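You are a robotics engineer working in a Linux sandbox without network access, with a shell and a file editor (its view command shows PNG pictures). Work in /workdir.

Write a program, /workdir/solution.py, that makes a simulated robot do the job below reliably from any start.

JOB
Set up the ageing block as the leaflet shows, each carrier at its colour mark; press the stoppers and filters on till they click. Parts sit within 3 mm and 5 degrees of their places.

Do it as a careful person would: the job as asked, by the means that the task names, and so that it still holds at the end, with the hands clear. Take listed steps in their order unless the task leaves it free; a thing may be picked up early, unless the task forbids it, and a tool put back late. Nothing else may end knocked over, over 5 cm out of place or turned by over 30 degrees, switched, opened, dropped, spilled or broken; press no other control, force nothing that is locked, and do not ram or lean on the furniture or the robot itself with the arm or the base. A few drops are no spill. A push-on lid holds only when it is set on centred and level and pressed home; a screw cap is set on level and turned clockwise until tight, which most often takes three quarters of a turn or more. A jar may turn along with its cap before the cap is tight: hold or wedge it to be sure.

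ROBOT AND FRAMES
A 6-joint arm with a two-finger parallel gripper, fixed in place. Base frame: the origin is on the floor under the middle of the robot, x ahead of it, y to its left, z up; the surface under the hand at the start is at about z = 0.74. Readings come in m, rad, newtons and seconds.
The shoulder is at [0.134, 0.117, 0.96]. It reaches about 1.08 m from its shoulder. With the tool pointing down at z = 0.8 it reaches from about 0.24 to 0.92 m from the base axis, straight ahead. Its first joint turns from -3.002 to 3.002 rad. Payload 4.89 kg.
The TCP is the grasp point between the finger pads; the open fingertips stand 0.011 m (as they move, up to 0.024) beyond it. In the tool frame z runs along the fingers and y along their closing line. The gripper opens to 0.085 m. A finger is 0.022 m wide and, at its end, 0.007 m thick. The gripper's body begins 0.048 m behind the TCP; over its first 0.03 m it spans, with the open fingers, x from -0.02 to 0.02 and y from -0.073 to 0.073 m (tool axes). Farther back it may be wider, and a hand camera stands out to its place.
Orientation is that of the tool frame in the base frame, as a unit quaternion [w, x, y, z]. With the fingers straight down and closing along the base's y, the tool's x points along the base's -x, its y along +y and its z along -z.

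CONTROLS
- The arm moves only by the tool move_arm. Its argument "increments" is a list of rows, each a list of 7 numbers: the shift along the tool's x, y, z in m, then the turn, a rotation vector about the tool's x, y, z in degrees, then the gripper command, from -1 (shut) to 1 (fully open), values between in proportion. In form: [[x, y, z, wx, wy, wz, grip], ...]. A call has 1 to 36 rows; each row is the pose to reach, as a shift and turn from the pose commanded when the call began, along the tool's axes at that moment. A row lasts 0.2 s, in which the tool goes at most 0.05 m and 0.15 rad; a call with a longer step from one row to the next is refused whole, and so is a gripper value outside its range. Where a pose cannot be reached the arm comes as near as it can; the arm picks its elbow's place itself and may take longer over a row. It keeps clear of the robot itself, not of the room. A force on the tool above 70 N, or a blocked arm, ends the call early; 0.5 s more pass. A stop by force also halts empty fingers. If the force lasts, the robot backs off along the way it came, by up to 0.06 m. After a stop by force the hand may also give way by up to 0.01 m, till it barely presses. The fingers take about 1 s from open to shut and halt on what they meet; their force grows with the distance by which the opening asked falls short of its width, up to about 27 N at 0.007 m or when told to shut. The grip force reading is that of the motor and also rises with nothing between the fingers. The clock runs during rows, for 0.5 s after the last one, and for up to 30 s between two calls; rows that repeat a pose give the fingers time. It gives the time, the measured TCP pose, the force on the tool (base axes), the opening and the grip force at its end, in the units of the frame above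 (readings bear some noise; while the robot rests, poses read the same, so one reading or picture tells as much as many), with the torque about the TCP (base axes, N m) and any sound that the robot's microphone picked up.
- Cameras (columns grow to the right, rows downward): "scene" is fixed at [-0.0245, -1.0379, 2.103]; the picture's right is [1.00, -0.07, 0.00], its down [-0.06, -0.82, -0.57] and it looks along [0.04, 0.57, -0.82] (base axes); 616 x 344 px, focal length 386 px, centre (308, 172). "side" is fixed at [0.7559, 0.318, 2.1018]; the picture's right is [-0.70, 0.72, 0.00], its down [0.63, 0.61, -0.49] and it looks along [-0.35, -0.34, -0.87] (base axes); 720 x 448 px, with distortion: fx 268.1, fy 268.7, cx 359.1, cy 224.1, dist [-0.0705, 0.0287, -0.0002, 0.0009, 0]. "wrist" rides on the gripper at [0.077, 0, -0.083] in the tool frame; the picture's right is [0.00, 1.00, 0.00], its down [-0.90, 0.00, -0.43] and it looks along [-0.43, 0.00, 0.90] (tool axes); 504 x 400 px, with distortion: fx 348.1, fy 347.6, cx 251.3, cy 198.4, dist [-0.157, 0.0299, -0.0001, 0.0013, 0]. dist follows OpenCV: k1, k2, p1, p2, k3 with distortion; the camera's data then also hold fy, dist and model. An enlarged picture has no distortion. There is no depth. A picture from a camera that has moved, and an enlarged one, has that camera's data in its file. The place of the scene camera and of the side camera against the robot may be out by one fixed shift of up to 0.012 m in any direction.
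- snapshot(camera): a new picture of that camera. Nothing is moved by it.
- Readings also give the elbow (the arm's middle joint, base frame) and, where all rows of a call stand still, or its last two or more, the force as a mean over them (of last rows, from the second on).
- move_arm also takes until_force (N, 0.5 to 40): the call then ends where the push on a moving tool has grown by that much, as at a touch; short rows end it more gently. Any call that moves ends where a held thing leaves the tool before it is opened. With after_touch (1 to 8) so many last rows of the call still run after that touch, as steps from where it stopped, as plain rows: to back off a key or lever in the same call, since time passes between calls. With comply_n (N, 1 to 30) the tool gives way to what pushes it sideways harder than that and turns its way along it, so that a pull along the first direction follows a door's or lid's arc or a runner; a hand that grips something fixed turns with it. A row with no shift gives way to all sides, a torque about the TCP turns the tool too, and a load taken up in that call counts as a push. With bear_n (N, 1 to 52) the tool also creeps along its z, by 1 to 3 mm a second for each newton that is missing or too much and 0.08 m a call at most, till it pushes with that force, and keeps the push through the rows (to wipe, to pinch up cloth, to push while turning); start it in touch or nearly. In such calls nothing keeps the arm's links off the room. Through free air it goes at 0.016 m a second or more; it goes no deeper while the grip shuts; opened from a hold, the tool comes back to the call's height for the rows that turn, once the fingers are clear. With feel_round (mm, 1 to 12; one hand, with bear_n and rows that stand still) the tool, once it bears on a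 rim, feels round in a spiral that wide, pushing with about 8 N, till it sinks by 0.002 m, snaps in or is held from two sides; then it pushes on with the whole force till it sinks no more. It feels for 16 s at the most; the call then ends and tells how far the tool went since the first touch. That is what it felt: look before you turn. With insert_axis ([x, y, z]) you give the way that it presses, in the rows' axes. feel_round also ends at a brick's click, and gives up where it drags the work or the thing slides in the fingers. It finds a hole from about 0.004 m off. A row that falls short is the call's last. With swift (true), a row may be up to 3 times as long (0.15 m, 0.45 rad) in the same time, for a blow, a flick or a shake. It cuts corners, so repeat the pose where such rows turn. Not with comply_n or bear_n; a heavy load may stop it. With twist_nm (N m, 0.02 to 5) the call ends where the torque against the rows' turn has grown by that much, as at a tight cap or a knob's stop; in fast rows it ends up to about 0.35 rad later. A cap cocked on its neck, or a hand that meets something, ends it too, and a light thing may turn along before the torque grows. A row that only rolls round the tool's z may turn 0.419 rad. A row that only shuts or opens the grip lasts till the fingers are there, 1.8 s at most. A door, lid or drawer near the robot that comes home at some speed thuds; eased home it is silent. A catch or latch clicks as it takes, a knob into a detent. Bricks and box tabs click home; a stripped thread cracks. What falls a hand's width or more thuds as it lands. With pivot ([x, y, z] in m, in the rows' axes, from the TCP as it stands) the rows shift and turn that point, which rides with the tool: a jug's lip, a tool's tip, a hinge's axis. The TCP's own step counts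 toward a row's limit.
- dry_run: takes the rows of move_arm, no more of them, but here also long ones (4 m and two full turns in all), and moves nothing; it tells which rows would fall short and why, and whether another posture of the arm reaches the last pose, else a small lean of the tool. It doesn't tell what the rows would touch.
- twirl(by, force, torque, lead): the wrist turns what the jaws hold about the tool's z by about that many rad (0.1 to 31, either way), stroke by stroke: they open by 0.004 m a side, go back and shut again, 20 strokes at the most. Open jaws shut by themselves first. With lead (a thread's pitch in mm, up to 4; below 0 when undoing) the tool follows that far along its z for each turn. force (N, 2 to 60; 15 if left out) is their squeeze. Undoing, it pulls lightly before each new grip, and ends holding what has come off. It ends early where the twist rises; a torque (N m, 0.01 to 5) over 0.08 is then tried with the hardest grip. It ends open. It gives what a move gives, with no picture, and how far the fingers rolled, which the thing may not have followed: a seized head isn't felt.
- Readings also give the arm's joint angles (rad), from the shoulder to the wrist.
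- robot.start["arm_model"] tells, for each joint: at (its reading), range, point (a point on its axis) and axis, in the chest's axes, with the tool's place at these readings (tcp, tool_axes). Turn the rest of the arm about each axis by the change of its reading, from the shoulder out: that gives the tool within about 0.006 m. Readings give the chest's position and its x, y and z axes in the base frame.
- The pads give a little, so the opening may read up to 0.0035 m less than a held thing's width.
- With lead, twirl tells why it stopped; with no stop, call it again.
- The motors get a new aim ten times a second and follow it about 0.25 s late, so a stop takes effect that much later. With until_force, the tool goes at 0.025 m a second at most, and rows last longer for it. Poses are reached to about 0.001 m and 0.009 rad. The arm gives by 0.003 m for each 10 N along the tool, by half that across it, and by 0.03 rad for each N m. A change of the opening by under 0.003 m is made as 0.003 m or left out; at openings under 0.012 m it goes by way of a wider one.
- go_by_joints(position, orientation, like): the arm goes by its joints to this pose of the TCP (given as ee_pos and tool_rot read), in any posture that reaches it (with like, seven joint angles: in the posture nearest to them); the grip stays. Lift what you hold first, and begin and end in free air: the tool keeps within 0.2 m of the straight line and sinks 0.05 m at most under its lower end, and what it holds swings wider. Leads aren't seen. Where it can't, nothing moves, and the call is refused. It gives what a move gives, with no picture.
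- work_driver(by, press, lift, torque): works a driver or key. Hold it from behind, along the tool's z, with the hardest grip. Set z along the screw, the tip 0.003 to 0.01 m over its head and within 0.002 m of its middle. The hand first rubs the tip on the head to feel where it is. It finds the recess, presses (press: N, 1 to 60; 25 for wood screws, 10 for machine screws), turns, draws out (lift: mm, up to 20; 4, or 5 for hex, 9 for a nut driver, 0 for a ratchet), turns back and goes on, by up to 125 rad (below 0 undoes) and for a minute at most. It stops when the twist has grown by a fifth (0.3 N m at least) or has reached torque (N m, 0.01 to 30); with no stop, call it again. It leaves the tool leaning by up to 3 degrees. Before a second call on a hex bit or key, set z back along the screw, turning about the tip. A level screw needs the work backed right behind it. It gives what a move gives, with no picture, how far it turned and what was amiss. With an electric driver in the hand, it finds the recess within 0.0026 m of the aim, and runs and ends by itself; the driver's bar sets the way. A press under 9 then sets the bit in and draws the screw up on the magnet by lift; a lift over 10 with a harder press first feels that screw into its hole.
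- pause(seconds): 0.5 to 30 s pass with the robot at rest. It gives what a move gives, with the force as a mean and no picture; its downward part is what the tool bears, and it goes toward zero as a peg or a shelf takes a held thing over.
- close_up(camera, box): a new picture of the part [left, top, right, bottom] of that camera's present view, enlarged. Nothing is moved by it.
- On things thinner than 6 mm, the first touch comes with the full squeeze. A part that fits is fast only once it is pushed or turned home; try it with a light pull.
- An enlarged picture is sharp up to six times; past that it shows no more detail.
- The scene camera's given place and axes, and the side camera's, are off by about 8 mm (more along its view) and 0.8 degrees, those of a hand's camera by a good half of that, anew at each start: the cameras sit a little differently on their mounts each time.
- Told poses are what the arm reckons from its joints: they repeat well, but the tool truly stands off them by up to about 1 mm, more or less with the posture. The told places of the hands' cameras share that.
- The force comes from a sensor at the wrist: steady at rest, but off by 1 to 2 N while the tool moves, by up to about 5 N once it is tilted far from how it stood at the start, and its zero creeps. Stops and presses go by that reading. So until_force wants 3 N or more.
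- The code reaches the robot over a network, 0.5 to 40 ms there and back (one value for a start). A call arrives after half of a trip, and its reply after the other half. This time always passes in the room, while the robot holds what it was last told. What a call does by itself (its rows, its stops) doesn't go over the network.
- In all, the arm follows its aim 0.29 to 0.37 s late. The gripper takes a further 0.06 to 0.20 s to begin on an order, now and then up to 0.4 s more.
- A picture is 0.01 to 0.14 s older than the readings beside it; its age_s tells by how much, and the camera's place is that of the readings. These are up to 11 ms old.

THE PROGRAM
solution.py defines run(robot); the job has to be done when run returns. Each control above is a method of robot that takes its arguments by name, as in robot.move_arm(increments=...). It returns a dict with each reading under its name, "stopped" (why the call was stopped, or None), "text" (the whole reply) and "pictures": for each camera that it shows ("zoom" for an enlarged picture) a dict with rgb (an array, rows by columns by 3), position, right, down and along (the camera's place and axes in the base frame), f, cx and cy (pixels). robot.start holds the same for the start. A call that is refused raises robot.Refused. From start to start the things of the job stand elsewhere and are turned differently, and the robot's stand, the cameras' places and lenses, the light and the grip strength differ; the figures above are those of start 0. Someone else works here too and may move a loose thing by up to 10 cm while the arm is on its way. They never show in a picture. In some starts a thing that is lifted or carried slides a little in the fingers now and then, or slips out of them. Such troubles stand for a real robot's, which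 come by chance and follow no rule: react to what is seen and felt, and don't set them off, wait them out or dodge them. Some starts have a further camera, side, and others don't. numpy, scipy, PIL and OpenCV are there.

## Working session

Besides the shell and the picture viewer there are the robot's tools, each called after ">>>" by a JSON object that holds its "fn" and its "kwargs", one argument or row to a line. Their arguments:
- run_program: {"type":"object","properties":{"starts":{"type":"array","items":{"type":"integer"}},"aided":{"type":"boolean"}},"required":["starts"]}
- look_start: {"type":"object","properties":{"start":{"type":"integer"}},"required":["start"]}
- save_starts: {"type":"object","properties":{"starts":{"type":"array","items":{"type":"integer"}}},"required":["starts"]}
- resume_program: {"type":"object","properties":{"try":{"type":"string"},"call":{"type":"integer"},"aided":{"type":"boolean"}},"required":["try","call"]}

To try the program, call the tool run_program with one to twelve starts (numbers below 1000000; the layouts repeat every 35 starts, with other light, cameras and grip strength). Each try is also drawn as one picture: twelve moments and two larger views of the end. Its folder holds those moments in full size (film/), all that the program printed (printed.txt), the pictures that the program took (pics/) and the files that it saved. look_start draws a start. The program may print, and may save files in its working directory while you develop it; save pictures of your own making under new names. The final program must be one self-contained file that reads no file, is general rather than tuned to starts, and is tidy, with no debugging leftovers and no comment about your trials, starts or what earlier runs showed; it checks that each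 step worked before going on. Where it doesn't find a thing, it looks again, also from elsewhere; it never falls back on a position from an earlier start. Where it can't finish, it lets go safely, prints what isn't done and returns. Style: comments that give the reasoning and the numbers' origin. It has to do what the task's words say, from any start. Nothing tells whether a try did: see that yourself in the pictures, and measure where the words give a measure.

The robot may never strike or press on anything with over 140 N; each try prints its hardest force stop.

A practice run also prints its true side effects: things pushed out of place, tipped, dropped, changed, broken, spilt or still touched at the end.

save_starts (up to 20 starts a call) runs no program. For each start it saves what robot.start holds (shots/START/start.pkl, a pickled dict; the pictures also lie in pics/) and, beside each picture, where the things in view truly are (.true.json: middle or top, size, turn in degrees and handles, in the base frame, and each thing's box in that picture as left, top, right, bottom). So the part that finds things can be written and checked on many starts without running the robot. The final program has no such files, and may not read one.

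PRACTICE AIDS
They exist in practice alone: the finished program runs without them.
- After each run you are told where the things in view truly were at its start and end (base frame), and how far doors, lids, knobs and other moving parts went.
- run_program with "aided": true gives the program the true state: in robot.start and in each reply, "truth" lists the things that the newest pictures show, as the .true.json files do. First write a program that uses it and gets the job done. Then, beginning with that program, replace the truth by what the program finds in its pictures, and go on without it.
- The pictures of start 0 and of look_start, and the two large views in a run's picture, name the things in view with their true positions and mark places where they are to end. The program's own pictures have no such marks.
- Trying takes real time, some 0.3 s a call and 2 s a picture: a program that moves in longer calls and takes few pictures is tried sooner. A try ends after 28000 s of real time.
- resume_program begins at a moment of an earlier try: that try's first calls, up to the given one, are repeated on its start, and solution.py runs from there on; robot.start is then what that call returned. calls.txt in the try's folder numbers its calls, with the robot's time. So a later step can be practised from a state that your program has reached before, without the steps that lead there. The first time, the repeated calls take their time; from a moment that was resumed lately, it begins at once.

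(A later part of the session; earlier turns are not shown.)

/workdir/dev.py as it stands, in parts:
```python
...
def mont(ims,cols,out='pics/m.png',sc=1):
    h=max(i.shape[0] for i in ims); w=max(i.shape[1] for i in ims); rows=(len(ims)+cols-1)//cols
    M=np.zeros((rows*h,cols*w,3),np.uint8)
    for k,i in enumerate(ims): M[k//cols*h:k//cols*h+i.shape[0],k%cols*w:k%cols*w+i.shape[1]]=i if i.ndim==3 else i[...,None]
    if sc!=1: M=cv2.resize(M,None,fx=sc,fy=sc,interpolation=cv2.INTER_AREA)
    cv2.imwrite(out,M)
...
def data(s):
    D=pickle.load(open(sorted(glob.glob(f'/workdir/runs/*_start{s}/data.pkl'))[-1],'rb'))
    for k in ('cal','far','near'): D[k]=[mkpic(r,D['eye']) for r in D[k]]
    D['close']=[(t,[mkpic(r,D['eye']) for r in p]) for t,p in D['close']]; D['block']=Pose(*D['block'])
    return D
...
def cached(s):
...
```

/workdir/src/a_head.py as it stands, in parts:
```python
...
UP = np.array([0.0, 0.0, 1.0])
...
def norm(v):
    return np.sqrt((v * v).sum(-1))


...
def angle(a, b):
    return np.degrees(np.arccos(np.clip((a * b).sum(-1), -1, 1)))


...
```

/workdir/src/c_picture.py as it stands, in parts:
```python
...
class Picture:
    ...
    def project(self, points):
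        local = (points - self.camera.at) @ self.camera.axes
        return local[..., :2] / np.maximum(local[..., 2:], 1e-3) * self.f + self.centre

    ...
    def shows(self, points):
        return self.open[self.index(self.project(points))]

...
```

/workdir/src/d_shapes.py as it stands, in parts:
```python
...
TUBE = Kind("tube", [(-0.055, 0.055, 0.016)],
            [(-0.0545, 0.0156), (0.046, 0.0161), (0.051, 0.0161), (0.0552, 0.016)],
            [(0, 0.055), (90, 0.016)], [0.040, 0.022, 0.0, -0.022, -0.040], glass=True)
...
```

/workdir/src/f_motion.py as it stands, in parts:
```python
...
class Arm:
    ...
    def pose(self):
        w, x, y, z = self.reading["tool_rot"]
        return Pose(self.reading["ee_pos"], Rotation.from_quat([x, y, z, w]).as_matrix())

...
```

```bash
cd /workdir && cat src/f_motion.py src/g_survey.py src/h_clutter.py
```

```text
# ---------------------------------------------------------------- moving and looking

class Trouble(Exception):
    """A step that didn't work and may be tried again."""


OPEN = 0.085
# Moves across the bench pass above this height: the finished block's filters reach 0.92.
CRUISE = 0.95
# The wrist camera in the tool frame, and its lean toward the fingers (from the robot's data).
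LENS, LENS_LEAN = np.array([0.077, 0.0, -0.083]), 25.5
# What is looked at is put this many degrees above the picture's middle, clear of the fingers.
AIM_HIGH = 9.5


def hand_axes(yaw, lean):
    """Fingers down, leaning by lean (degrees) toward yaw (rad), the camera on the other side."""
    lean = np.radians(lean)
    z = np.sin(lean)[..., None] * level(yaw) - np.cos(lean)[..., None] * UP
    return frame(z, level(yaw + np.pi / 2))


def bearing(point):
    return np.arctan2(point[1] - SHOULDER[1], point[0] - SHOULDER[0])


class Arm:
    def __init__(self, robot, world):
        self.robot, self.world = robot, world
        self.reading = robot.start
        self.eye = np.zeros(6)
        self.asked = OPEN
        self.held, self.hold = None, None

    @property
    def pose(self):
        w, x, y, z = self.reading["tool_rot"]
        return Pose(self.reading["ee_pos"], Rotation.from_quat([x, y, z, w]).as_matrix())

    @property
    def joints(self):
        return np.delete(self.reading["joint angles"], 2)

    @property
    def opening(self):
        return self.reading["opening"]

    @property
    def force(self):
        return np.array(self.reading["contact_force"])

    def load(self):
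        """Spheres over the held part, in the tool frame."""
        if self.held is None:
            return None
        spheres = self.held.kind.spheres()
        return np.column_stack([self.hold(spheres[:, :3]), spheres[:, 3]])

    def rows(self, poses, rest=1, **options):
        """One call of move_arm through these poses, reckoned from the present reading."""
        back = self.pose.inverse()
        grip = 2 * self.asked / OPEN - 1
        steps = [back * pose for pose in poses]
        rows = [[*map(float, step.at), *map(float, np.degrees(rotvec(step.axes))), float(grip)] for step in steps]
        try:
            self.reading = self.robot.move_arm(increments=rows + rows[-1:] * rest, **options)
        except self.robot.Refused as refusal:
            raise Trouble(f"a move was refused ({refusal})")
        return self.reading["stopped"]

    def follow(self, poses, **options):
        """Goes through poses in calls of at most 34 rows and well under half a turn."""
        while poses:
            turned = [norm(rotvec(self.pose.axes.T @ pose.axes)) > 2.6 for pose in poses[:34]]
            count = max(turned.index(True), 1) if any(turned) else 34
            # Each call begins from a reading, which may be a little off the last row.
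            first = self.between(self.pose, poses[0], 0.049, 0.147)
            if self.rows(first + poses[1:count], **options):
                return self.reading["stopped"]
            poses = poses[count:]
        return None

    @staticmethod
    def between(start, goal, step=0.04, swing=0.12):
        shift, spin = goal.at - start.at, rotvec(goal.axes @ start.axes.T)
        count = int(np.ceil(max(norm(shift) / step, norm(spin) / swing, 1e-6)))
        return [start.nudged(np.concatenate([shift, spin]) * k / count) for k in range(1, count + 1)]

    def line(self, goal, step=0.03, **options):
        """Goes straight to goal; tells why it stopped short, if it did."""
        return self.follow(self.between(self.pose, goal, step), **options)

    def settle(self, goal, within=0.0003):
        """Takes out what is left between the reading and goal."""
        for _ in range(3):
            if norm(goal.at - self.pose.at) < within and norm(rotvec(goal.axes @ self.pose.axes.T)) < 0.003:
                break
            self.line(goal)

    def set_fingers(self, opening):
        self.asked = float(np.clip(opening, 0, OPEN))
        self.rows([self.pose], rest=2)

    def lowest(self, q):
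        at, axes, _ = forward(q)
        spheres = hand_spheres(round(self.opening, 3))
        spheres = spheres if self.held is None else np.vstack([spheres, self.load()])
        return (at[:, None, 2] + axes[:, 2] @ spheres[:, :3].T - spheres[:, 3]).min(1)

    def clearance(self, q):
        return np.minimum(*self.world.room(q, round(self.opening, 3), (self.held,), self.load()))

    def raised(self, pose, height):
        """Joint angles for the pose lifted till the hand is above height, drawn in if out of reach."""
        q = inverse(pose.at, pose.axes)[0]
        lift = max(height - self.lowest(q[None])[0], 0)
        for back in span(0, 0.3, 0.02):
            q, fits = inverse(pose.at + lift * UP - back * level(bearing(pose.at)), pose.axes)
            if fits:
                break
        return q

    def route(self, goal):
        """Joint angles along a way to goal: direct if that is clear, else by way of greater heights."""
        start, end = inverse(self.pose.at, self.pose.axes)[0], inverse(goal.at, goal.axes)[0]
        ends = self.clearance(np.array([start, end]))
        best = None
        for height in (0.0, CRUISE, CRUISE + 0.06, CRUISE + 0.12, CRUISE + 0.2):
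            corners = [start, self.raised(self.pose, height), self.raised(goal, height), end]
            legs = [a + (b - a) * span(0, 1, 0.015 / max(np.abs(b - a) @ [1, 1, 0.7, 0.3, 0.3, 0.15], 0.015))[1:, None]
                    for a, b in zip(corners, corners[1:])]
            path = np.vstack(legs)
            at = forward(path)[0]
            # Near its ends the way can't have more room than they have.
            wanted = np.minimum(0.03, np.minimum(ends[0] - 0.003 + 0.1 * norm(at - at[0]),
                                                 ends[1] - 0.003 + 0.1 * norm(at - at[-1])))
            short = (wanted - self.clearance(path)).max()
            # Things may have been moved, so a long way across never runs low.
            if norm(at[0, :2] - at[-1, :2]) > 0.1 or np.abs(end - start)[5] > 0.8:
                short = max(short, CRUISE - 0.03 - self.lowest(legs[1]).min())
            if best is None or short < best[0]:
                best = short, path
            if short <= 0:
                break
        if best[0] > 0.02:
            raise Trouble("there is no clear way for the arm")
        return best[1]

    def travel(self, goal):
        """Goes to goal through free air."""
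        at, axes, _ = forward(self.route(goal))
        path, poses = [Pose(a, b) for a, b in zip(at, axes)] + [goal], [self.pose]
        for here, then in zip(path, path[1:]):
            if norm(then.at - poses[-1].at) > 0.045 or norm(rotvec(then.axes @ poses[-1].axes.T)) > 0.135:
                poses.append(here)
        stopped = self.follow(poses[1:] + [goal])
        if stopped:
            raise Trouble(f"the arm was stopped on its way ({stopped})")

    def snapshot(self):
        return Picture(self.robot.snapshot(camera="wrist")["pictures"]["wrist"], self.pose, self.opening, self.eye)

    def close_up(self, points, margin):
        """An enlarged picture of these points with margin (m) around them."""
        lens = self.robot.start["pictures"]["wrist"]
        size = np.array(lens["rgb"].shape[1::-1])
        tool = self.pose
        camera = Pose(tool(LENS), tool.axes @ turn([0, -np.radians(LENS_LEAN), 0]) @ turn(np.pi / 2 * UP))
        local = (camera * Pose(self.eye[:3], turn(self.eye[3:]))).inverse()(np.reshape(points, (-1, 3)))
        depth = np.maximum(local[:, 2:], 0.03)
        plane = np.clip(np.vstack([(local[:, :2] + sign * margin) / depth for sign in (-1, 1)]), -1, 1)
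        pixels = plane * (1 + lens["dist"][0] * (plane ** 2).sum(1, keepdims=True)) * lens["f"] + (lens["cx"], lens["cy"])
        # Past six times an enlargement shows no more.
        half = size / 2 * np.clip((np.ptp(pixels, axis=0) / size).max(), 1 / 6, 1)
        middle = np.clip((pixels.min(0) + pixels.max(0)) / 2, half, size - half)
        box = [int(round(v)) for v in (*(middle - half), *(middle + half))]
        return Picture(self.robot.close_up(camera="wrist", box=box)["pictures"]["zoom"], tool, self.opening, self.eye)

    def viewpoints(self, target, distances, slants=(15, 27, 39, 51, 62), yaws=span(-100, 100, 20)):
        """Free poses that look at target: (tool pose, direction of sight) for each."""
        distance, slant, yaw = grid(distances, slants, yaws).T
        yaw = bearing(target) + np.radians(yaw)
        sight = hand_axes(yaw, slant)[..., 2]
        axes = hand_axes(yaw, slant + AIM_HIGH - LENS_LEAN)
        at = target - distance[:, None] * sight - axes @ LENS
        q, fits = inverse(at, axes)
        fits[fits] = (self.clearance(q[fits]) > 0.025) & (self.lowest(q[fits]) > 0.885)
        return [(Pose(a, b), s) for a, b, s in zip(at[fits], axes[fits], sight[fits])]

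    def effort(self, pose):
        """How far the joints have to turn to get there."""
        return np.abs(inverse(pose.at, pose.axes)[0] - self.joints) @ [1, 1, 0.7, 0.4, 0.4, 0.3]


# ---------------------------------------------------------------- maps of level planes

class Chart:
    """A level grid over the bench, onto which pictures are laid."""

    def __init__(self, middle, yaw, size, cell):
        self.cell = cell
        self.shape = tuple(int(length / cell) for length in size)
        self.axes = turn(yaw * UP)
        self.yaw = yaw
        self.corner = np.asarray(middle) * (1, 1, 0) - self.axes[:, :2] @ (np.array(self.shape) * cell / 2)

    def points(self, z, cells=None):
        cells = np.moveaxis(np.indices(self.shape), 0, -1) if cells is None else np.asarray(cells)
        return self.corner + z * UP + self.cell * cells @ self.axes[:, :2].T

    def cells(self, points):
        return (points - self.corner) @ self.axes[:, :2] / self.cell

    def pixels(self, picture, z):
        """Where each cell lies in the picture, by the plane's homography."""
        plane = np.column_stack([self.cell * self.axes[:, :2], self.corner + z * UP - picture.camera.at])
        across, down, depth = (picture.camera.axes.T @ plane).astype(np.float32)
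        i, j = np.arange(self.shape[0], dtype=np.float32)[:, None], np.arange(self.shape[1], dtype=np.float32)
        far = np.maximum(depth[0] * i + depth[1] * j + depth[2], 1e-3)
        return np.stack([(row[0] * i + row[1] * j + row[2]) / far * np.float32(picture.f) + np.float32(middle)
                         for row, middle in zip((across, down), picture.centre)], -1)

    def edges(self, pictures, z):
        """The pictures' mean edge directions, as they would run if they lay at height z."""
        total, count = np.zeros(self.shape, np.complex64), np.zeros(self.shape, np.float32)
        for picture in pictures:
            pixels = self.pixels(picture, z)
            rows, columns = picture.index(pixels)
            i, j = np.nonzero(picture.open[rows, columns][:-1, :-1])
            field = picture.edges(1.2)[rows[i, j], columns[i, j]]
            slope = np.sqrt(field)
            first, second = pixels[i + 1, j] - pixels[i, j], pixels[i, j + 1] - pixels[i, j]
            laid = (slope.real * first[:, 0] + slope.imag * first[:, 1]
                    + 1j * (slope.real * second[:, 0] + slope.imag * second[:, 1])) ** 2
            # Near views are sharper and count more.
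            weight = np.minimum(np.abs(first[:, 0] * second[:, 1] - first[:, 1] * second[:, 0])
                                / (self.cell * 900) ** 2, 1)
            total[i, j] += weight * laid / (np.abs(laid) + 1e-9) * np.abs(field)
            count[i, j] += weight
        return total / np.maximum(count, 0.15)

    def colours(self, pictures, z):
        """The pictures' mean log colour at height z, and which cells they show."""
        total, count = np.zeros((*self.shape, 3), np.float32), np.zeros(self.shape, np.float32)
        for picture in pictures:
            pixels = self.pixels(picture, z)
            shown = picture.open[picture.index(pixels)]
            total += np.log(sample(picture.smooth(), pixels) + 8) * shown[..., None]
            count += shown
        return total / np.maximum(count, 1)[..., None], count > 0

    def peaks(self, field, most):
        cells = np.argwhere((field == ndimage.maximum_filter(field, int(0.025 / self.cell))) & (field > 0))
        return cells[np.argsort(-field[tuple(cells.T)])[:most]]

    def scan(self, field, points, tangents, yaws, most):
        """The best places of a level outline in a field of edges: (score, point, yaw) for each."""
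        spectrum = fft.fft2(field)
        best, best_yaw = np.full(self.shape, -1.0, np.float32), np.zeros(self.shape)
        for yaw in yaws:
            axes = turn((yaw - self.yaw) * UP)
            cells = np.round(points @ axes[:2].T / self.cell).astype(int)
            along = tangents @ axes[:2].T
            stencil = np.zeros(self.shape, np.complex64)
            np.add.at(stencil, tuple(cells.T), -(along[:, 0] + 1j * along[:, 1]) ** 2 / len(points))
            score = fft.ifft2(spectrum * np.conj(fft.fft2(stencil))).real
            best_yaw[score > best] = yaw
            best = np.maximum(best, score)
        return [(best[tuple(cell)], self.points(0, cell), best_yaw[tuple(cell)]) for cell in self.peaks(best + 1, most)]


def scan_fixture(fixture, chart, pictures, yaws=np.radians(np.arange(0, 360, 4))):
    """The likeliest pose of a fixture on the chart, and its score."""
    field = chart.edges(pictures, fixture.top)
    score, at, yaw = chart.scan(field, fixture.points, fixture.tangents, yaws, 1)[0]
    return Pose(at + fixture.top * UP, turn(yaw * UP)), score


def fit_fixture(fixture, pose, pictures, reaches=(0.005, 0.003, 0.0015, 0.001), height=0.001):
    x, _, shares = fit_outline(lambda x, picture: fixture.outline(pose.nudged(x)),
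                               [0.005, 0.005, height, 0, 0, 0.05], pictures, reaches)
    return pose.nudged(x), shares


def bench_chart(world):
    """A chart of all that the arm can reach on both sides of the block."""
    middle = bearing(world.fixtures[BLOCK].at)
    return Chart(SHOULDER + 0.70 * level(middle), middle, (0.9, 1.44), 0.002)


def bench_colour(world, pictures):
    """The usual log colour round the block; it takes the camera's cast and the light out of others."""
    block = world.fixtures[BLOCK]
    colour, shown = Chart(block.at - 0.05 * level(bearing(block.at)), bearing(block.at), (0.3, 0.7), 0.005).colours(pictures, BENCH)
    return np.median(colour[shown], 0)


def find_boards(world, pictures):
    """Adds the two boards to the world, by the holes in their racks."""
    chart = bench_chart(world)
    for board in (TUBE_BOARD, CARRIER_BOARD):
        pose, _ = scan_fixture(board, chart, pictures, np.radians(np.arange(0, 360, 3)))
        pose, shares = fit_fixture(board, pose, pictures)
        # A rack looks much the same when turned round; the edge of its board tells the front.
        (x0, y0, _), (x1, y1, z) = board.boxes[1]
        points, tangents = rectangle(x0, x1, y0, y1, z, 0.005)
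        ways = [pose, pose * Pose(np.zeros(3), turn(np.pi * UP))]
        pose = max(ways, key=lambda way: sum(agreement(picture, way(points), tangents @ way.axes.T, 1.5).sum()
                                             for picture in pictures))
        if shares.max() > 0.55:
            world.fixtures[board] = pose


# ---------------------------------------------------------------- first look round

def overlook(arm, yaw, radius, height, lean):
    """A picture from above the bench, with the camera at this radius and height."""
    axes = hand_axes(yaw, lean)
    arm.travel(Pose(SHOULDER * (1, 1, 0) + radius * level(yaw) + height * UP - axes @ LENS, axes))
    return arm.snapshot()


def find_block(arm):
    """Pans along the bench from high up till the block shows."""
    first, best = bearing(arm.pose.at), (None, 0)
    for off in (0, -30, 30, -60, 60, -90, 90, -120, 120):
        yaw = np.clip(first + np.radians(off), -2.0, 2.0)
        picture = overlook(arm, yaw, 0.48, 1.30, 12)
        chart = Chart(SHOULDER + 0.72 * level(yaw), yaw, (0.8, 1.0), 0.0025)
        pose, _ = scan_fixture(BLOCK, chart, [picture])
        pose, shares = fit_fixture(BLOCK, pose, [picture], height=0.012)
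        score = shares[0] * picture.shows(pose(BLOCK.points)).mean()
        best = max(best, (pose, score), key=lambda found: found[1])
        if score > 0.75:
            break
    if best[1] < 0.5:
        raise Trouble("the ageing block is not to be seen")
    return Pose(best[0].at * (1, 1, 0) + BLOCK.top * UP, best[0].axes)


def calibrate(arm, block):
    """Finds how the camera truly sits on the hand, from views of the block from all round.

    A shift of the camera turns with the hand and one of the block doesn't, so views from many
    sides tell them apart. Returns the block's pose and the pictures."""
    views = [view for view in arm.viewpoints(block.at, (0.26, 0.30, 0.34), (12, 25, 38, 50))
             if arm.lowest(inverse(view[0].at, view[0].axes)[0][None])[0] > 0.95]
    pictures, traced = [], []
    for yaw, slant in ((-80, 25), (-40, 50), (0, 12), (0, 50), (40, 50), (80, 25), (40, 12)):
        wanted = hand_axes(bearing(block.at) + np.radians(yaw), slant)
        pose, _ = min(views, key=lambda view: angle(view[1], wanted[:, 2])
                      + 0.4 * angle(view[0].axes[:, 1], wanted[:, 1]) + 30 * abs(view[0].at[2] - 1.03))
        arm.travel(pose)
        picture = arm.close_up(block(grid((-0.13, 0.13), (-0.055, 0.04), (-0.045, 0))), 0.012)
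        yaws = np.arctan2(block.axes[1, 0], block.axes[0, 0]) + np.radians(span(-6, 6, 2))
        seen, _ = scan_fixture(BLOCK, Chart(block.at, 0, (0.4, 0.4), 0.0015), [picture], yaws)
        seen, shares = fit_fixture(BLOCK, seen, [picture], height=0.012)
        if shares[0] > 0.5 and norm(seen.at - block.at) < 0.05:
            pictures.append(picture), traced.append(picture.project(seen(BLOCK.points[::8])))
    if len(pictures) < 4:
        raise Trouble("the block can't be made out from near by")

    def seen_as(x, picture):
        """The block's pose as the uncorrected camera would have it, for block step and eye x."""
        return picture.camera * (picture.told * Pose(x[6:9], turn(x[9:]))).inverse() * block.nudged(x[:6])

    # The mount is off by some 5 mm (more along its view) and half a degree; the block's height is known.
    leeway = np.array([0.02, 0.02, 0.0005, 1e-5, 1e-5, 0.1, 0.005, 0.005, 0.012, 0.01, 0.01, 0.01])
    rough = least_squares(lambda x: np.concatenate(
        [x / leeway] + [(picture.project(seen_as(x, picture)(BLOCK.points[::8])) - pixels).ravel()
                        for picture, pixels in zip(pictures, traced)]), np.zeros(12), x_scale=leeway).x
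    fine, _, _ = fit_outline(lambda x, picture: BLOCK.outline(seen_as(rough + x, picture)),
                             leeway, pictures, (0.002, 0.001, 0.001))
    x = rough + fine
    arm.eye = x[6:]
    for picture in pictures:
        picture.mount(arm.eye)
    return block.nudged(x[:6]), pictures


def survey(arm, middle, turned=0.0):
    """Two rows of overlapping pictures of the bench on both sides of the bearing middle."""
    far = [overlook(arm, middle + np.radians(off + turned), 0.66, 1.20, 7) for off in span(-42, 42, 10.5)[::-1]]
    near = [overlook(arm, middle + np.radians(off + turned), 0.44, 1.20, 1) for off in span(-42, 42, 14)]
    return far, near



# ---------------------------------------------------------------- what else is in the way

def stereo_points(left, right, nearest=0.13):
    """Points on surfaces with a pattern or an edge that both pictures show."""
    base = right.camera.at - left.camera.at
    along = left.camera.axis + right.camera.axis
    x = unit(base)
    z = unit(along - (along @ x) * x)
    axes = np.column_stack([x, np.cross(z, x), z])
    # Both pictures are laid onto one plane parallel to the line between them, at 0.7 of their size.
    f, size = 0.7 * left.f, np.array([440, 340])
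    rays = (np.dstack([np.indices(size[::-1])[::-1].transpose(1, 2, 0) - size / 2, np.full(size[::-1], f)])
            @ axes.T / f)
    count = 16 * int(f * norm(base) / nearest / 16 + 1)
    images, masks = [], []
    for picture in (left, right):
        pixels = picture.project(picture.camera.at + rays)
        masks.append(picture.open[picture.index(pixels)])
        image = sample(picture.smooth(0.8), pixels).astype(np.uint8)
        images.append(cv2.copyMakeBorder(image, 0, 0, count, count, cv2.BORDER_REPLICATE))
    matcher = cv2.StereoSGBM_create(0, count, 5, P1=300, P2=2400, uniquenessRatio=15, preFilterCap=31,
                                    speckleWindowSize=60, speckleRange=1, mode=cv2.STEREO_SGBM_MODE_HH4)
    forth = matcher.compute(*images)[:, count:-count] / 16
    back = matcher.compute(*[np.ascontiguousarray(image[:, ::-1]) for image in images[::-1]])[:, ::-1][:, count:-count] / 16
    rows, columns = np.indices(forth.shape)
    match = np.clip(np.round(columns - forth).astype(int), 0, size[0] - 1)
    first = images[0][:, count:-count].astype(np.float32)
    second = sample(images[1][:, count:-count].astype(np.float32), np.dstack([columns - forth, rows]))
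    # A match counts where the pattern across the picture is above the grain and alike in both.
    a, b = (cv2.Sobel(image, -1, 1, 0) / 8 for image in (first, second))
    mean = lambda v: cv2.blur(v.sum(-1), (7, 7))
    alike = 2 * mean(a * b) / (mean(a * a) + mean(b * b) + 0.1 * left.grain() ** 2)
    whole = cv2.erode((masks[0] & masks[1][rows, match]).astype(np.uint8), np.ones((7, 7))) > 0
    good = whole & (forth > 8) & (np.abs(back[rows, match] - forth) < 1) & (alike > 0.7)
    return left.camera.at + rays[good] * (f * norm(base) / forth[good])[:, None]


def crowded(points):
    return points[cKDTree(points).query_ball_point(points, 0.012, return_length=True) > 25]


def stereo_cloud(rows):
    """Points above the bench, from neighbouring pictures in each row; lone ones are dropped."""
    points = np.vstack([stereo_points(a, b) for row in rows for a, b in zip(row, row[1:])])
    return crowded(points[(points[:, 2] > BENCH + 0.016) & (norm(points[:, :2]) < 1.35)])


def map_clutter(world, cloud):
    """What the known things don't account for is taken as clutter; stereo smears edges by some 12 mm."""
    world.set_clutter(crowded(cloud[world.gaps(cloud, within=0.02) > 0.014]))
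```

```bash
cd /workdir && cat src/i_grips.py src/j_find.py drv/phys.py drv/collect.py t.py
```

```text
# ---------------------------------------------------------------- how to take a part

class Grip:
    """One way to hold a part: its pose in the tool frame (hold), the width between the pads,
    and how far the tool leans from the part's axis (None if it is held by its end faces)."""

    def __init__(self, hold, width, cost, lean=None):
        self.hold, self.width, self.cost, self.lean = hold, width, cost, lean
        # Leaning the camera's way, a part hides its own lower end and the place it is to go.
        self.seating_cost = np.inf if lean is None else cost + (lean / 40) ** 2 + max(lean - 15, 0) / 10


def side_grips(kind, handle):
    """Grips across the part, the tool leaning to its axis by any angle."""
    low, high, radius = next(solid for solid in kind.solids if solid[0] < handle < solid[1])
    tip, line = tip_depth(2 * radius), span(low, high, 0.0005) - handle
    short = high - low < 0.02
    for lean, x, back in grid(span(-150, 150, 7.5), (-0.008, -0.004, 0.0, 0.004, 0.008) if short else (0.0,),
                              (0.001, 0.0035, 0.006, 0.009, 0.013)):
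        axis = np.array([np.sin(np.radians(lean)), 0, -np.cos(np.radians(lean))])
        anchor = np.array([x, 0, tip - back])
        # The pads touch along a line; the longer it is, the less the part can swing.
        touch = anchor + line[:, None] * axis
        length = 0.0005 * ((np.abs(touch[:, 0]) < 0.010) & (touch[:, 2] < tip) & (touch[:, 2] > tip - 0.035)).sum()
        if length > 0.006:
            cost = 4 * max(1 - length / (0.010 if short else 0.020), 0) + 100 * abs(x) + 10 * (kind.handles[0] - handle)
            yield Grip(Pose(anchor - handle * axis, frame(axis, np.array([0, 1.0, 0]))), 2 * radius, cost, lean)


def face_grips(kind):
    """Grips on the end faces of a short part, or of the dial beside its stem."""
    low, high, backs = (-kind.half, kind.half, (0.004, 0.008)) if kind.half < 0.02 else (*kind.solids[-1, :2], (-0.004,))
    for sign, back in grid((-1, 1), backs):
        axis = np.array([0, sign, 0.0])
        at = (tip_depth(high - low) - back) * UP - (low + high) / 2 * axis
        yield Grip(Pose(at, frame(axis, np.array([1.0, 0, 0]))), high - low, 1.5)


@functools.cache
def grips(kind):
    """The grips in which only the pads meet the part."""
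    ways = [grip for handle in kind.handles for grip in side_grips(kind, handle)]
    if kind not in (TUBE, CARRIER):
        ways += face_grips(kind)
    alone, fitting = World(), []
    for grip in ways:
        alone.parts = [Part(kind, grip.hold)]
        spheres = hand_spheres(grip.width)
        gap = alone.gaps(spheres[:, :3]) - spheres[:, 3]
        if gap[:FINGER_SPHERES].min() > -0.0005 and gap[FINGER_SPHERES:].min() > 0.006:
            fitting.append(grip)
    return fitting


SPINS = np.radians(np.arange(0, 360, 7.5))
# How far each finger stands off a part before it shuts and after it opens.
GAPE = 0.007


def crowding(fingers, rest):
    """The cost of little room. Fingers are placed to about 1 mm; the rest is roughly modelled."""
    return np.where((fingers < 0.0012) | (rest < 0.005), np.inf,
                    3 * np.maximum(1 - fingers / 0.007, 0) ** 2 + 4 * np.maximum(1 - rest / 0.025, 0) ** 2)


class Options:
    """The tool's poses for a part at one pose, by grip and by spin about the part's axis.

    The hand must also fit when raised by rise. Costs start as lower bounds from the arm's reach
    and the bench alone; weigh() adds the other things for the grips that matter."""

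    def __init__(self, world, part, pose, rise, skip=()):
        if part.kind is not CARRIER and abs(pose.axis[2]) < 0.99:
            # A round part may be taken as turned so that at spin 0 the fingers close level.
            pose = Pose(pose.at, frame(pose.axis, np.cross(UP, pose.axis)))
        self.world, self.pose, self.skip, self.grips = world, pose, (part, *skip), grips(part.kind)
        self.give = part.kind.give
        backs = [grip.hold.inverse() for grip in self.grips]
        spun = pose.axes @ turn(np.outer(SPINS, UP))
        self.at = pose.at + np.einsum("sij,gj->gsi", spun, [back.at for back in backs])
        self.axes = spun @ np.array([back.axes for back in backs])[:, None]
        tilt = angle(self.axes[..., 2], -UP)
        self.q, fits = inverse(self.at, self.axes)
        self.above, fits_above = inverse(self.at + rise * UP, self.axes)
        slack = np.minimum(self.q - JOINT_LOW, JOINT_HIGH - self.q).min(-1)
        self.ease = np.where(fits & fits_above & (tilt < 66), np.maximum(1 - slack / 0.2, 0)
                             + (tilt / 45) ** 2 + 0.1 * np.abs(self.q[..., 5]), np.inf)
        self.cost, self.weighed = self.ease.copy(), np.zeros(len(backs), bool)
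        for g, grip in enumerate(self.grips):
            spheres = hand_spheres(grip.width)
            height = self.at[g, :, 2:] + self.axes[g, :, 2] @ spheres[:, :3].T - spheres[:, 3] - BENCH
            self.cost[g] += crowding(height[:, :FINGER_SPHERES].min(1), height[:, FINGER_SPHERES:].min(1))

    def weigh(self, g):
        spins = np.flatnonzero(np.isfinite(self.cost[g]))
        if len(spins) and not self.weighed[g]:
            q, above, width = self.q[g, spins], self.above[g, spins], self.grips[g].width
            way = np.vstack([q + share * (above - q) for share in (0, 0.4, 1)])
            fingers, rest = (room.reshape(3, -1).min(0) for room in self.world.room(way, width + 2 * GAPE, self.skip))
            fingers = np.minimum(fingers, self.world.room(q, width - self.give, self.skip)[0])
            self.cost[g, spins] = self.ease[g, spins] + crowding(fingers, rest)
        self.weighed[g] = True

    def tool(self, g, spin):
        return Pose(self.at[g, spin], self.axes[g, spin])


class Plan:
    """Where the tool takes a part (pick) and where it lets go (drop), the part then being at goal."""

    def __init__(self, cost, grip=None, pick=None, drop=None, goal=None, seating=False):
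        self.cost, self.grip, self.pick, self.drop, self.goal, self.seating = cost, grip, pick, drop, goal, seating


def plan_move(start, goal, seating, limit=np.inf, keyed=False):
    """The cheapest pair of options with one grip. A keyed part may only end half a turn on."""
    own = np.array([grip.seating_cost if seating else grip.cost for grip in start.grips])
    bound, best = own + start.cost.min(1) + goal.cost.min(1), Plan(limit)
    barred = np.where(keyed & (np.abs(np.sin(SPINS[:, None] - SPINS)) > 0.01), np.inf, 0)
    for g in np.argsort(bound):
        if bound[g] >= best.cost:
            break
        start.weigh(g)
        if own[g] + start.cost[g].min() + goal.cost[g].min() < best.cost:
            goal.weigh(g)
            total = own[g] + start.cost[g][:, None] + goal.cost[g] + barred
            i, j = np.unravel_index(total.argmin(), total.shape)
            if total[i, j] < best.cost:
                best = Plan(total[i, j], start.grips[g], start.tool(g, i), goal.tool(g, j), goal.pose, seating)
    return best


def free_spots(world, part, away_from=None):
    """The roomiest level places among the fixtures, where there is sure to be bench."""
    corners = np.vstack([pose(grid(*fixture.boxes[1].T[:2], (0,))) for fixture, pose in world.fixtures.items()])[:, :2]
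    hull = cv2.convexHull(corners.astype(np.float32))
    spots = np.array([(x, y, BENCH) for x, y in grid(*[span(a, b, 0.015) for a, b in zip(corners.min(0), corners.max(0))])
                      if cv2.pointPolygonTest(hull, (x, y), True) > 0.025])
    spots[:, 2] = world.floor(spots)
    ring = min(part.kind.half + 0.005, 0.04) * level(np.radians(np.arange(0, 360, 30)))
    spots = spots[(world.floor(spots[:, None] + ring) == spots[:, 2:]).all(1)]
    over = spots + 0.03 * UP
    room = np.minimum(world.gaps(over, (part,), boards=False), world.clutter_gaps(over))
    merit = room - 0.3 * np.maximum(np.abs(norm(spots[:, :2] - SHOULDER[:2]) - 0.62) - 0.1, 0)
    if away_from is not None:
        merit -= np.maximum(0.3 - norm(spots - away_from), 0)
    chosen = []
    for k in np.argsort(-merit):
        if len(chosen) < 3 and all(norm(spots[k] - spot) > 0.06 for spot in chosen):
            chosen.append(spots[k])
    return chosen


def halts(world, part, most_tilt=100, away_from=None):
    """Free poses in which a part may be set down; a lying one with its top end about toward the robot."""
    spheres = part.kind.spheres()
    for spot in free_spots(world, part, away_from):
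        for tilt, height in part.kind.rests:
            for off in () if tilt > most_tilt else (140, -140, 105, -105) if tilt % 180 else (0,):
                pose = Pose(spot + height * UP, tilted(tilt, bearing(spot) + np.radians(off)))
                centres = pose(spheres[:, :3])
                room = np.minimum(world.gaps(centres, (part,), boards=False), world.clutter_gaps(centres))
                if (room - spheres[:, 3]).min() > 0.012 and world.floor(centres).max() <= spot[2]:
                    yield pose


def plan_seating(world, part, seat, depth, skip=()):
    """Straight to the seat if that goes well enough; else to a free spot, to be taken anew."""
    start, end = Options(world, part, part.pose, 0.05, skip), Options(world, part, seat, depth + 0.02)
    keyed = part.kind is CARRIER
    best = plan_move(start, end, True, keyed=keyed)
    # A halt on the way is worth about as much as a grip that leans by 60 degrees.
    detour = 3.5
    for halt in halts(world, part) if best.cost > detour + 2 else ():
        between = Options(world, part, halt, 0.05)
        first = plan_move(start, between, False, 2 * (best.cost - detour))
        if first.grip:
            then = plan_move(between, end, True, best.cost - detour - first.cost / 2, keyed)
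            if then.grip:
                first.cost = detour + first.cost / 2 + then.cost
                best = first
    return best


# ---------------------------------------------------------------- finding the parts

def sight_masks(world, kind, pose, pictures, skip):
    """For each picture, which points of a part's outline no other thing hides."""
    return {picture: world.in_sight(kind.outline(pose, picture.camera.at)[0], picture.camera.at, skip)
            for picture in pictures}


def fit_part(world, part, pose, pictures, reaches, leeway=(0.004, 0.004, 0.003, 0.1, 0.1, 0.1)):
    """The part's pose that fits the pictures best, and each picture's share of edges found."""
    clear = sight_masks(world, part.kind, pose, pictures, (part,))

    def outline(x, picture):
        points, tangents, seen = part.kind.outline(pose.nudged(x), picture.camera.at)
        return points, tangents, seen & clear[picture]

    x, _, shares = fit_outline(outline, leeway, pictures, reaches)
    return pose.nudged(x), shares


def match(world, part, pose, pictures):
    """From about 0 to 1: how well the pictures' edges follow the part's outline at this pose."""
    total, count, whole = 0.0, 0, 1
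    for picture, clear in sight_masks(world, part.kind, pose, pictures, (part,)).items():
        points, tangents, seen = part.kind.outline(pose, picture.camera.at)
        whole = max(whole, seen.sum())
        seen = seen & clear & picture.shows(points)
        spread = round(max(0.0004 * picture.scale(pose.at), 0.7), 1)
        total, count = total + agreement(picture, points[seen], tangents[seen], spread).sum(), count + seen.sum()
    # A few points in sight prove nothing.
    return total / max(count, 0.6 * whole)


def tint(kind, colour):
    """From 0 to 1: how much a log colour, less that of the bench, looks like this kind of part."""
    red, green, blue = np.moveaxis(colour, -1, 0)
    ramp = lambda value, low, high: np.clip((value - low) / (high - low), 0, 1)
    if kind is TUBE:
        return ramp(green - 0.6 * red - 0.4 * blue, 0.01, 0.06) * ramp(green - blue, -0.06, -0.01) * ramp(blue - red, -0.15, -0.05)
    if kind is FILTER:
        return ramp(np.minimum(red, green + 0.1) - blue, 0.15, 0.7)
    return ramp(np.ptp(colour, axis=-1), 0.15, 0.5)


def round_places(kind, chart, pictures, most):
    """Places where the pictures' edges form the rims on top of a standing stopper or filter."""
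    rims = joined([circle((0, 0, 0), radius, 32) for _, radius in kind.circles[-2:]])
    found = [hit for floor in (BENCH, BENCH + BOARD)
             for hit in chart.scan(chart.edges(pictures, floor + 2 * kind.half), *rims, (0.0,), most)]
    return [at for _, at, _ in sorted(found, key=lambda hit: -hit[0])[:most]]


def raised_places(world, chart, cloud, most):
    """Small things that stand up to 0.035 m high in the stereo points and are not known yet."""
    cloud = cloud[world.gaps(cloud, within=0.01) > 0.005]
    cells = np.round(chart.cells(cloud)).astype(int)
    inside = ((cells >= 0) & (cells < chart.shape)).all(1)
    low = cloud[:, 2] < world.floor(cloud) + 0.035
    maps = np.zeros((2, *chart.shape), np.float32)
    maps[(low[inside].astype(int), *cells[inside].T)] = 1
    size = 0.012 / chart.cell
    spots = cv2.GaussianBlur(maps[1], (0, 0), 0.6 * size) - cv2.GaussianBlur(maps[1] + 2 * maps[0], (0, 0), 2 * size)
    return list(chart.points(0, chart.peaks(spots, most)))


def tinted_places(world, kind, chart, pictures, most):
    """Spots of the kind's colour."""
    colour, shown = chart.colours(pictures, BENCH + (0.045 if kind is CARRIER else 0.02))
    likeness = tint(kind, colour - world.bench_colour) * shown
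    size = min(kind.radius, 0.014) / chart.cell
    spots = cv2.GaussianBlur(likeness, (0, 0), 0.6 * size) - cv2.GaussianBlur(likeness, (0, 0), 2 * size)
    return list(chart.points(0, chart.peaks(spots - 0.03, most)))


def likely_places(world, kind, chart, pictures, cloud):
    """Places worth a search for this kind of part, the likeliest first."""
    if kind is CARRIER and CARRIER_BOARD in world.fixtures:
        yield from (world.fixtures[CARRIER_BOARD]((x, 0, 0)) * (1, 1, 0) for x in CARRIER_BOARD.holes[:3, 0])
    if kind in (STOPPER, FILTER):
        yield from round_places(kind, chart, pictures, 4)
    if kind in (TUBE, CARRIER, FILTER):
        yield from tinted_places(world, kind, chart, pictures, 5 if kind is FILTER else 10)
    yield from raised_places(world, chart, cloud, 10)


def stances(kind, place, floor, lying):
    """Poses in which a part may stand (or lie) with its axis over the place, each with shifts to try."""
    square = np.column_stack([grid(*[span(-0.018, 0.018, 0.002)] * 2), np.zeros(19 * 19)])
    rests = list(kind.rests)
    if kind is TUBE:
        # A tube may also lean on something, with its foot on the bench.
        rests += [(tilt, 0.055 * np.cos(np.radians(tilt)) + 0.016 * np.sin(np.radians(tilt))) for tilt in (40, 52, 64, 77)]
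    for tilt, height in rests:
        at = place + (floor + height) * UP
        if tilt % 180 == 0 and not lying:
            for yaw in np.radians(np.arange(0, 180, 15)) if kind is CARRIER else (0.0,):
                yield Pose(at, tilted(tilt, yaw)), square
        elif tilt % 180 and lying:
            # A thermometer is spotted by its dial, a tube or a carrier anywhere along its length.
            mark, along, across = (0.037, 0.012, 0.01) if kind is THERMOMETER else (0, max(0.8 * kind.half, 0.012), 0.0075)
            shifts = grid(span(-along, along, 0.003) - mark, span(-across, across, 0.0025))
            for yaw in np.radians(np.arange(0, 360, 6 if kind.half > 0.02 else 15)):
                yield Pose(at, tilted(tilt, yaw)), shifts @ np.array([level(yaw), level(yaw + np.pi / 2)])


def rough_match(kind, pose, shifts, pictures):
    """The best of these shifts of the pose, by widened edges: (score, pose)."""
    total, count = np.zeros(len(shifts)), 0
    for picture in pictures:
        points, tangents, seen = kind.outline(pose, picture.camera.at)
        points, tangents = points[seen][::2], tangents[seen][::2]
        _, normals = trace(picture, points, tangents)
        field = picture.edges(round(max(0.0012 * picture.scale(pose.at), 1.2)))
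        along = ((normals[:, 0] - 1j * normals[:, 1]) ** 2).astype(np.complex64)
        total += (field[picture.index(picture.project(points + shifts[:, None]))] @ along).real
        count += len(points)
    return total.max() / max(count, 1), pose.shifted(shifts[total.argmax()])


def search_place(world, part, place, pictures):
    """The pose that suits a part best at this place: (match, pose)."""
    kind, best = part.kind, (0.0, None)
    for lying, floor in itertools.product((False, True), sorted({float(world.floor(place, box)) for box in (0, 1)})):
        floor = max(floor, float(world.floor(place)))
        middle = place + (floor + (0.014 if lying else kind.half)) * UP
        ends = middle + np.outer((-1, 0, 1), 0 * UP if lying else kind.half * UP)
        views = [(picture.shows(ends) & world.in_sight(ends + 0.01 * UP, picture.camera.at, (part,))).sum()
                 - norm(picture.camera.at - middle) for picture in pictures]
        views = [pictures[k] for k in np.argsort(views)[::-1][:4] if views[k] > 0]
        if not views or best[0] > 1.25 * kind.sure:
            continue
        rough = sorted((rough_match(kind, pose, shifts, views[:3]) for pose, shifts in stances(kind, place, floor, lying)),
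                       key=lambda found: -found[0])
        tried = []
        for _, pose in rough:
            if len(tried) < 3 and all(angle(pose.axis, other) > 25 for other in tried):
                tried.append(pose.axis)
                pose, _ = fit_part(world, part, pose, views, (0.003, 0.002, 0.001))
                best = max(best, (match(world, part, pose, views), pose), key=lambda found: found[0])
    return best


def extent(kind, pose):
    """Points round a part, to frame it in a picture."""
    return pose(np.vstack([kind.rims[0][::3], kind.half * UP, -kind.half * UP]))


def close_views(arm, part, pose, count=2):
    """Enlarged pictures of a part at pose, from free directions that lie well apart."""
    points = extent(part.kind, pose)[::4]
    views = arm.viewpoints(pose.at, (0.22, 0.27, 0.33, 0.40))
    if not views:
        raise Trouble(f"the camera can't get a view of the {part}")
    costs = []
    for tool, sight in views:
        line = pose.at + span(0.1, 0.9, 0.05)[:, None] * (tool(LENS) - pose.at)
        hidden = 1 - arm.world.in_sight(points, tool(LENS), (part,)).mean() + (arm.world.clutter_gaps(line) < 0.01).mean() * 4
        # Seen along its axis a part shows little of its tilt.
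        end_on = max(abs(sight @ pose.axis) - 0.85, 0) * 8
        costs.append(4 * hidden + end_on + 4 * norm(tool(LENS) - pose.at) + abs(angle(sight, -UP) - 35) / 50)
    pictures, sights = [], []
    for _ in range(count):
        alike = [sum(max(1 - angle(sight, other) / 45, 0) for other in sights) for _, sight in views]
        efforts = [arm.effort(tool) for tool, _ in views]
        tool, sight = views[np.argmin(np.array(costs) + 4 * np.array(alike) + 0.3 * np.array(efforts))]
        arm.travel(tool)
        pictures.append(arm.close_up(extent(part.kind, pose), 0.012))
        sights.append(sight)
    return pictures


NAMES={'ageing tube':TUBE,'bored stopper':STOPPER,'air filter':FILTER,'dial thermometer':THERMOMETER,'specimen carrier':CARRIER}
import pickle
def run(robot):
    np.set_printoptions(precision=4,suppress=True,linewidth=170)
    world=World(); arm=Arm(robot,world); T={}; LOG=[]
    oi=Picture.__init__
    def init(s,data,tool,opening,eye):
        oi(s,data,tool,opening,eye); s.raw=dict(data=data,at=tool.at,axes=tool.axes,opening=opening)
    Picture.__init__=init
    class Spy:
        start=robot.start; Refused=robot.Refused
        def __getattr__(s,n):
            def f(**k):
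                r=getattr(robot,n)(**k)
                for t in r.get('truth') or []:
                    if 'centre' in t: T[t['name'],tuple(np.round(t['centre'],2))]=t
                return r
            return f
    arm.robot=Spy()
    block=find_block(arm); world.fixtures[BLOCK]=block
    block,cal=calibrate(arm,block); world.fixtures[BLOCK]=block
    far,near=survey(arm,bearing(block.at)); find_boards(world,far+near)
    for t in list(T.values()):
        if t['name'] in NAMES:
            part=Part(NAMES[t['name']],None); best=None
            for dy in ((0,) if t['tilt']<3 else (0,90,180,270)):
                p,sh=fit_part(world,part,Pose(t['centre'],tilted(t['tilt'],np.radians(t['yaw']+dy))),far+near,(.003,.002,.001))
                if best is None or sh.sum()>best[0]: best=sh.sum(),p
            part.pose=best[1]; world.parts.append(part)
    map_clutter(world,stereo_cloud([far,near]))
    SE={THERMOMETER:(0.0,.045),TUBE:(0.010,.045),CARRIER:(0.033,.107),STOPPER:(0.065,.057),FILTER:(0.107,.013)}
    top={}
    def tell(tag):
        r=arm.reading; p=block.inverse()*arm.pose*arm.hold
        print('  ',tag,p.at,'F',np.round(arm.force,1),r['stopped'],'op',r['opening'],[l for l in r['text'].split('\n') if 'sound' in l or 'felt' in l or 'click' in l])
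    for kind in (THERMOMETER,TUBE,CARRIER,STOPPER,FILTER):
        part=[p for p in world.parts if p.kind is kind][0]
        pics=close_views(arm,part,part.pose); part.pose,sh=fit_part(world,part,part.pose,pics,(.003,.002,.001,.0006))
        x=.09 if kind is THERMOMETER else -.022
        seat=Pose(block([x,0,SE[kind][0]]),block.axes); depth=SE[kind][1]
        plan=plan_seating(world,part,seat,depth)
        print(kind.name,part.pose.at,sh,plan.cost,plan.seating,plan.grip.lean)
        arm.set_fingers(plan.grip.width+2*GAPE)
        arm.travel(plan.pick.shifted(.05*UP)); pic0=arm.close_up(extent(kind,part.pose),.01)
        st=arm.line(plan.pick,until_force=5); arm.set_fingers(0)
        arm.held,arm.hold=part,arm.pose.inverse()*Pose(part.pose.at,(plan.pick*plan.grip.hold).axes); part.pose=None
        print('  grip',st,arm.opening,arm.reading['grasp_force'],arm.force,arm.hold.at-plan.grip.hold.at)
        arm.line(arm.pose.shifted(.05*UP))
        arm.travel(plan.drop.shifted((depth+.02)*UP))
        pic=arm.close_up(extent(kind,arm.pose*arm.hold),.006); tool=arm.pose; hold=arm.hold
        x_,dev,sh=fit_outline(lambda x,p:kind.outline(tool*hold.nudged(x),p.camera.at),[.002,.0005,.002,.01,.05,.01],[pic],(.003,.002,.001,.0005))
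        arm.hold=hold.nudged(x_); print('  hold',x_[:3]*1000,np.degrees(x_[3:]),dev[:3]*1000,sh)
        entry=seat((depth-kind.half)*UP)
        pic2=arm.close_up(entry,.03)
        if kind in (THERMOMETER,TUBE):
            b,sh=fit_fixture(BLOCK,block,[pic2],(.002,.001,.0005),height=.0003); tgt=b([x,0,0])
        else:
            under=top[TUBE if kind is CARRIER else CARRIER]
            b,sh=fit_part(world,under,under.pose,[pic2],(.002,.001,.0005),(.001,.001,.0003,.003,.003,.01)); tgt=b(under.kind.half*UP)
        print('  target',(tgt-seat.at)[:2]*1000,sh)
        LOG.append((kind.name,pic0.raw,pic.raw,pic2.raw,(hold.at,hold.axes)))
        now=arm.pose*arm.hold; fix=np.cross(now.axis,UP)
        goal=Pose([tgt[0],tgt[1],seat.at[2]],turn(fix)@now.axes)*arm.hold.inverse()
        arm.line(goal.shifted((depth+.008)*UP)); arm.settle(goal.shifted((depth+.008)*UP)); tell('over')
        for F in ((4,) if kind not in (STOPPER,FILTER) else (4,6,8,10)):
            st=arm.line(goal.shifted(-.012*UP),step=.004,until_force=F); tell(f'down{F}')
        if kind is FILTER: print(arm.reading['text'], list(arm.reading))
        part.pose=arm.pose*arm.hold; top[kind]=part
        arm.set_fingers(plan.grip.width+2*GAPE); tell('open'); arm.held=None
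        arm.line(arm.pose.shifted(.06*UP)); arm.set_fingers(OPEN)
        pics=close_views(arm,part,part.pose); part.pose,sh=fit_part(world,part,part.pose,pics,(.003,.002,.001,.0006))
        print('  seated',(block.inverse()*part.pose).at,angle(part.pose.axis,UP),sh)
        LOG.append((kind.name+' seated',pics[0].raw,pics[1].raw,(part.pose.at,part.pose.axes)))
        pickle.dump((arm.eye,LOG),open('log.pkl','wb'))
import pickle,time
def run(robot):
    t0=time.time(); world=World(); arm=Arm(robot,world); T={}
    oi=Picture.__init__
    def init(s,data,tool,opening,eye):
        oi(s,data,tool,opening,eye); s.raw=dict(data=data,at=tool.at,axes=tool.axes,opening=opening)
    Picture.__init__=init
    class Spy:
        start=robot.start; Refused=robot.Refused
        def __getattr__(s,n):
            def f(**k):
                r=getattr(robot,n)(**k)
                for t in r.get('truth') or []:
                    if 'centre' in t: T[t['name'],tuple(np.round(t['centre'],2))]=t
                return r
            return f
    arm.robot=Spy()
    block=find_block(arm); world.fixtures[BLOCK]=block
    block,cal=calibrate(arm,block); world.fixtures[BLOCK]=block
    far,near=survey(arm,bearing(block.at))
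    D=dict(eye=arm.eye,block=(block.at,block.axes),cal=[p.raw for p in cal],far=[p.raw for p in far],near=[p.raw for p in near],close=[])
    names={'ageing tube':.075,'bored stopper':.04,'air filter':.04,'dial thermometer':.06,'specimen carrier':.08}
    L=sorted([t for t in T.values() if t['name'] in names],key=lambda t:bearing(t['centre'])); D['truth']=list(T.values())
    for t in L:
        c=np.array(t['centre'])
        V=[v for v in arm.viewpoints(c,(0.28,0.34,0.40),(15,27,39,51),span(-60,60,20)) if arm.lowest(inverse(v[0].at,v[0].axes)[0][None])[0]>(0.96 if norm(v[0].at[:2]-c[:2])>0.1 else 1.0)]
        pics=[]
        for yaw,sl in ((30,39),(-30,27)):
            w=hand_axes(bearing(c)+np.radians(yaw),sl)[:,2]
            pose,_=min(V,key=lambda v:angle(v[1],w)+100*norm(v[0].at-c))
            arm.travel(pose); pics.append(arm.close_up(c,names[t['name']]).raw)
        D['close'].append((t,pics))
    pickle.dump(D,open('data.pkl','wb'))
    print(len(L),len(cal),np.round(block.at,4),np.round(arm.eye*1000,1),round(time.time()-t0))
from dev import *
ims=[]
for s,k in ((2,TUBE),(6,TUBE),(8,TUBE),(14,TUBE),(3,TUBE),(7,TUBE),(23,TUBE),(30,TUBE),(8,STOPPER),(10,STOPPER),(25,STOPPER),(20,THERMOMETER),(34,FILTER),(16,CARRIER)):
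    D=data(s); w,c=cached(s); true=w.parts; w.parts=[p for p in true if p.kind is not k]; P=D['far']+D['near']; w.bench_colour=bench_colour(w,P); ch=bench_chart(w)
    pl=list(likely_places(w,k,ch,P,c))
    for t in true:
        if t.kind is not k: continue
        anchor=t.pose([0,0,.037]) if k is THERMOMETER else t.pose.at
        place=min(pl,key=lambda a:norm((a-anchor)[:2])); part=Part(k,None); sc,pose=search_place(w,part,place,P)
        if norm(t.pose.at-pose.at)<.006 and angle(t.pose.axis,pose.axis)<15: continue
        V=sorted([q for q in P if q.shows(t.pose.at)],key=lambda q:norm(q.camera.at-t.pose.at))[:4]
        print(s,k.name,'tilt',round(angle(t.pose.axis,UP)),'place off',round(norm((place-anchor)[:2])*1000),'found',round(sc,2),(pose.at-t.pose.at)*1000,round(angle(pose.axis,t.pose.axis)),'true',round(match(w,part,t.pose,V),2),len(V))
        pic=V[0]; o=k.outline(pose,pic.camera.at); im=draw(pic,[(o[0][o[2]][::2],(0,0,255))],2); u=pic.project(t.pose.at)*2
        im=cv2.getRectSubPix(im,(300,300),(float(u[0]),float(u[1]))); cv2.putText(im,str(s),(3,14),0,.5,(0,255,255)); ims.append(im)
mont(ims,6)
```

View /workdir/start0/pics/000_scene.png

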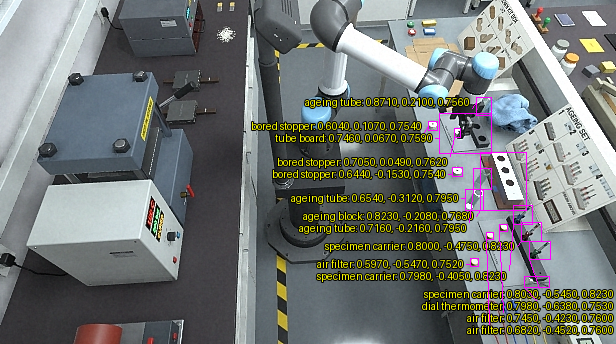

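```bash
cd /workdir && cat > t.py <<'EOF'
from dev import *
ims=[]
for s in (0,2,3,6,7,8,14,23,30,12,19,27):
    D=data(s); w,c=cached(s); P=D['far']+D['near']
    for t in w.parts:
        if t.kind is not TUBE: continue
        V=sorted([q for q in P if q.shows(t.pose.at)],key=lambda q:norm(q.camera.at-t.pose.at))
        pic=V[0]; u=pic.project(t.pose.at)
        im=cv2.getRectSubPix(pic.rgb[:,:,::-1].copy(),(130,130),(float(u[0]),float(u[1]))); im=cv2.resize(im,None,fx=1.5,fy=1.5,interpolation=cv2.INTER_CUBIC); cv2.putText(im,f'{s} {angle(t.pose.axis,UP):.0f}',(3,14),0,.5,(0,255,255)); ims.append(im)
mont(ims,9)
EOF
python3 t.py && echo ok
```

```text
ok
```

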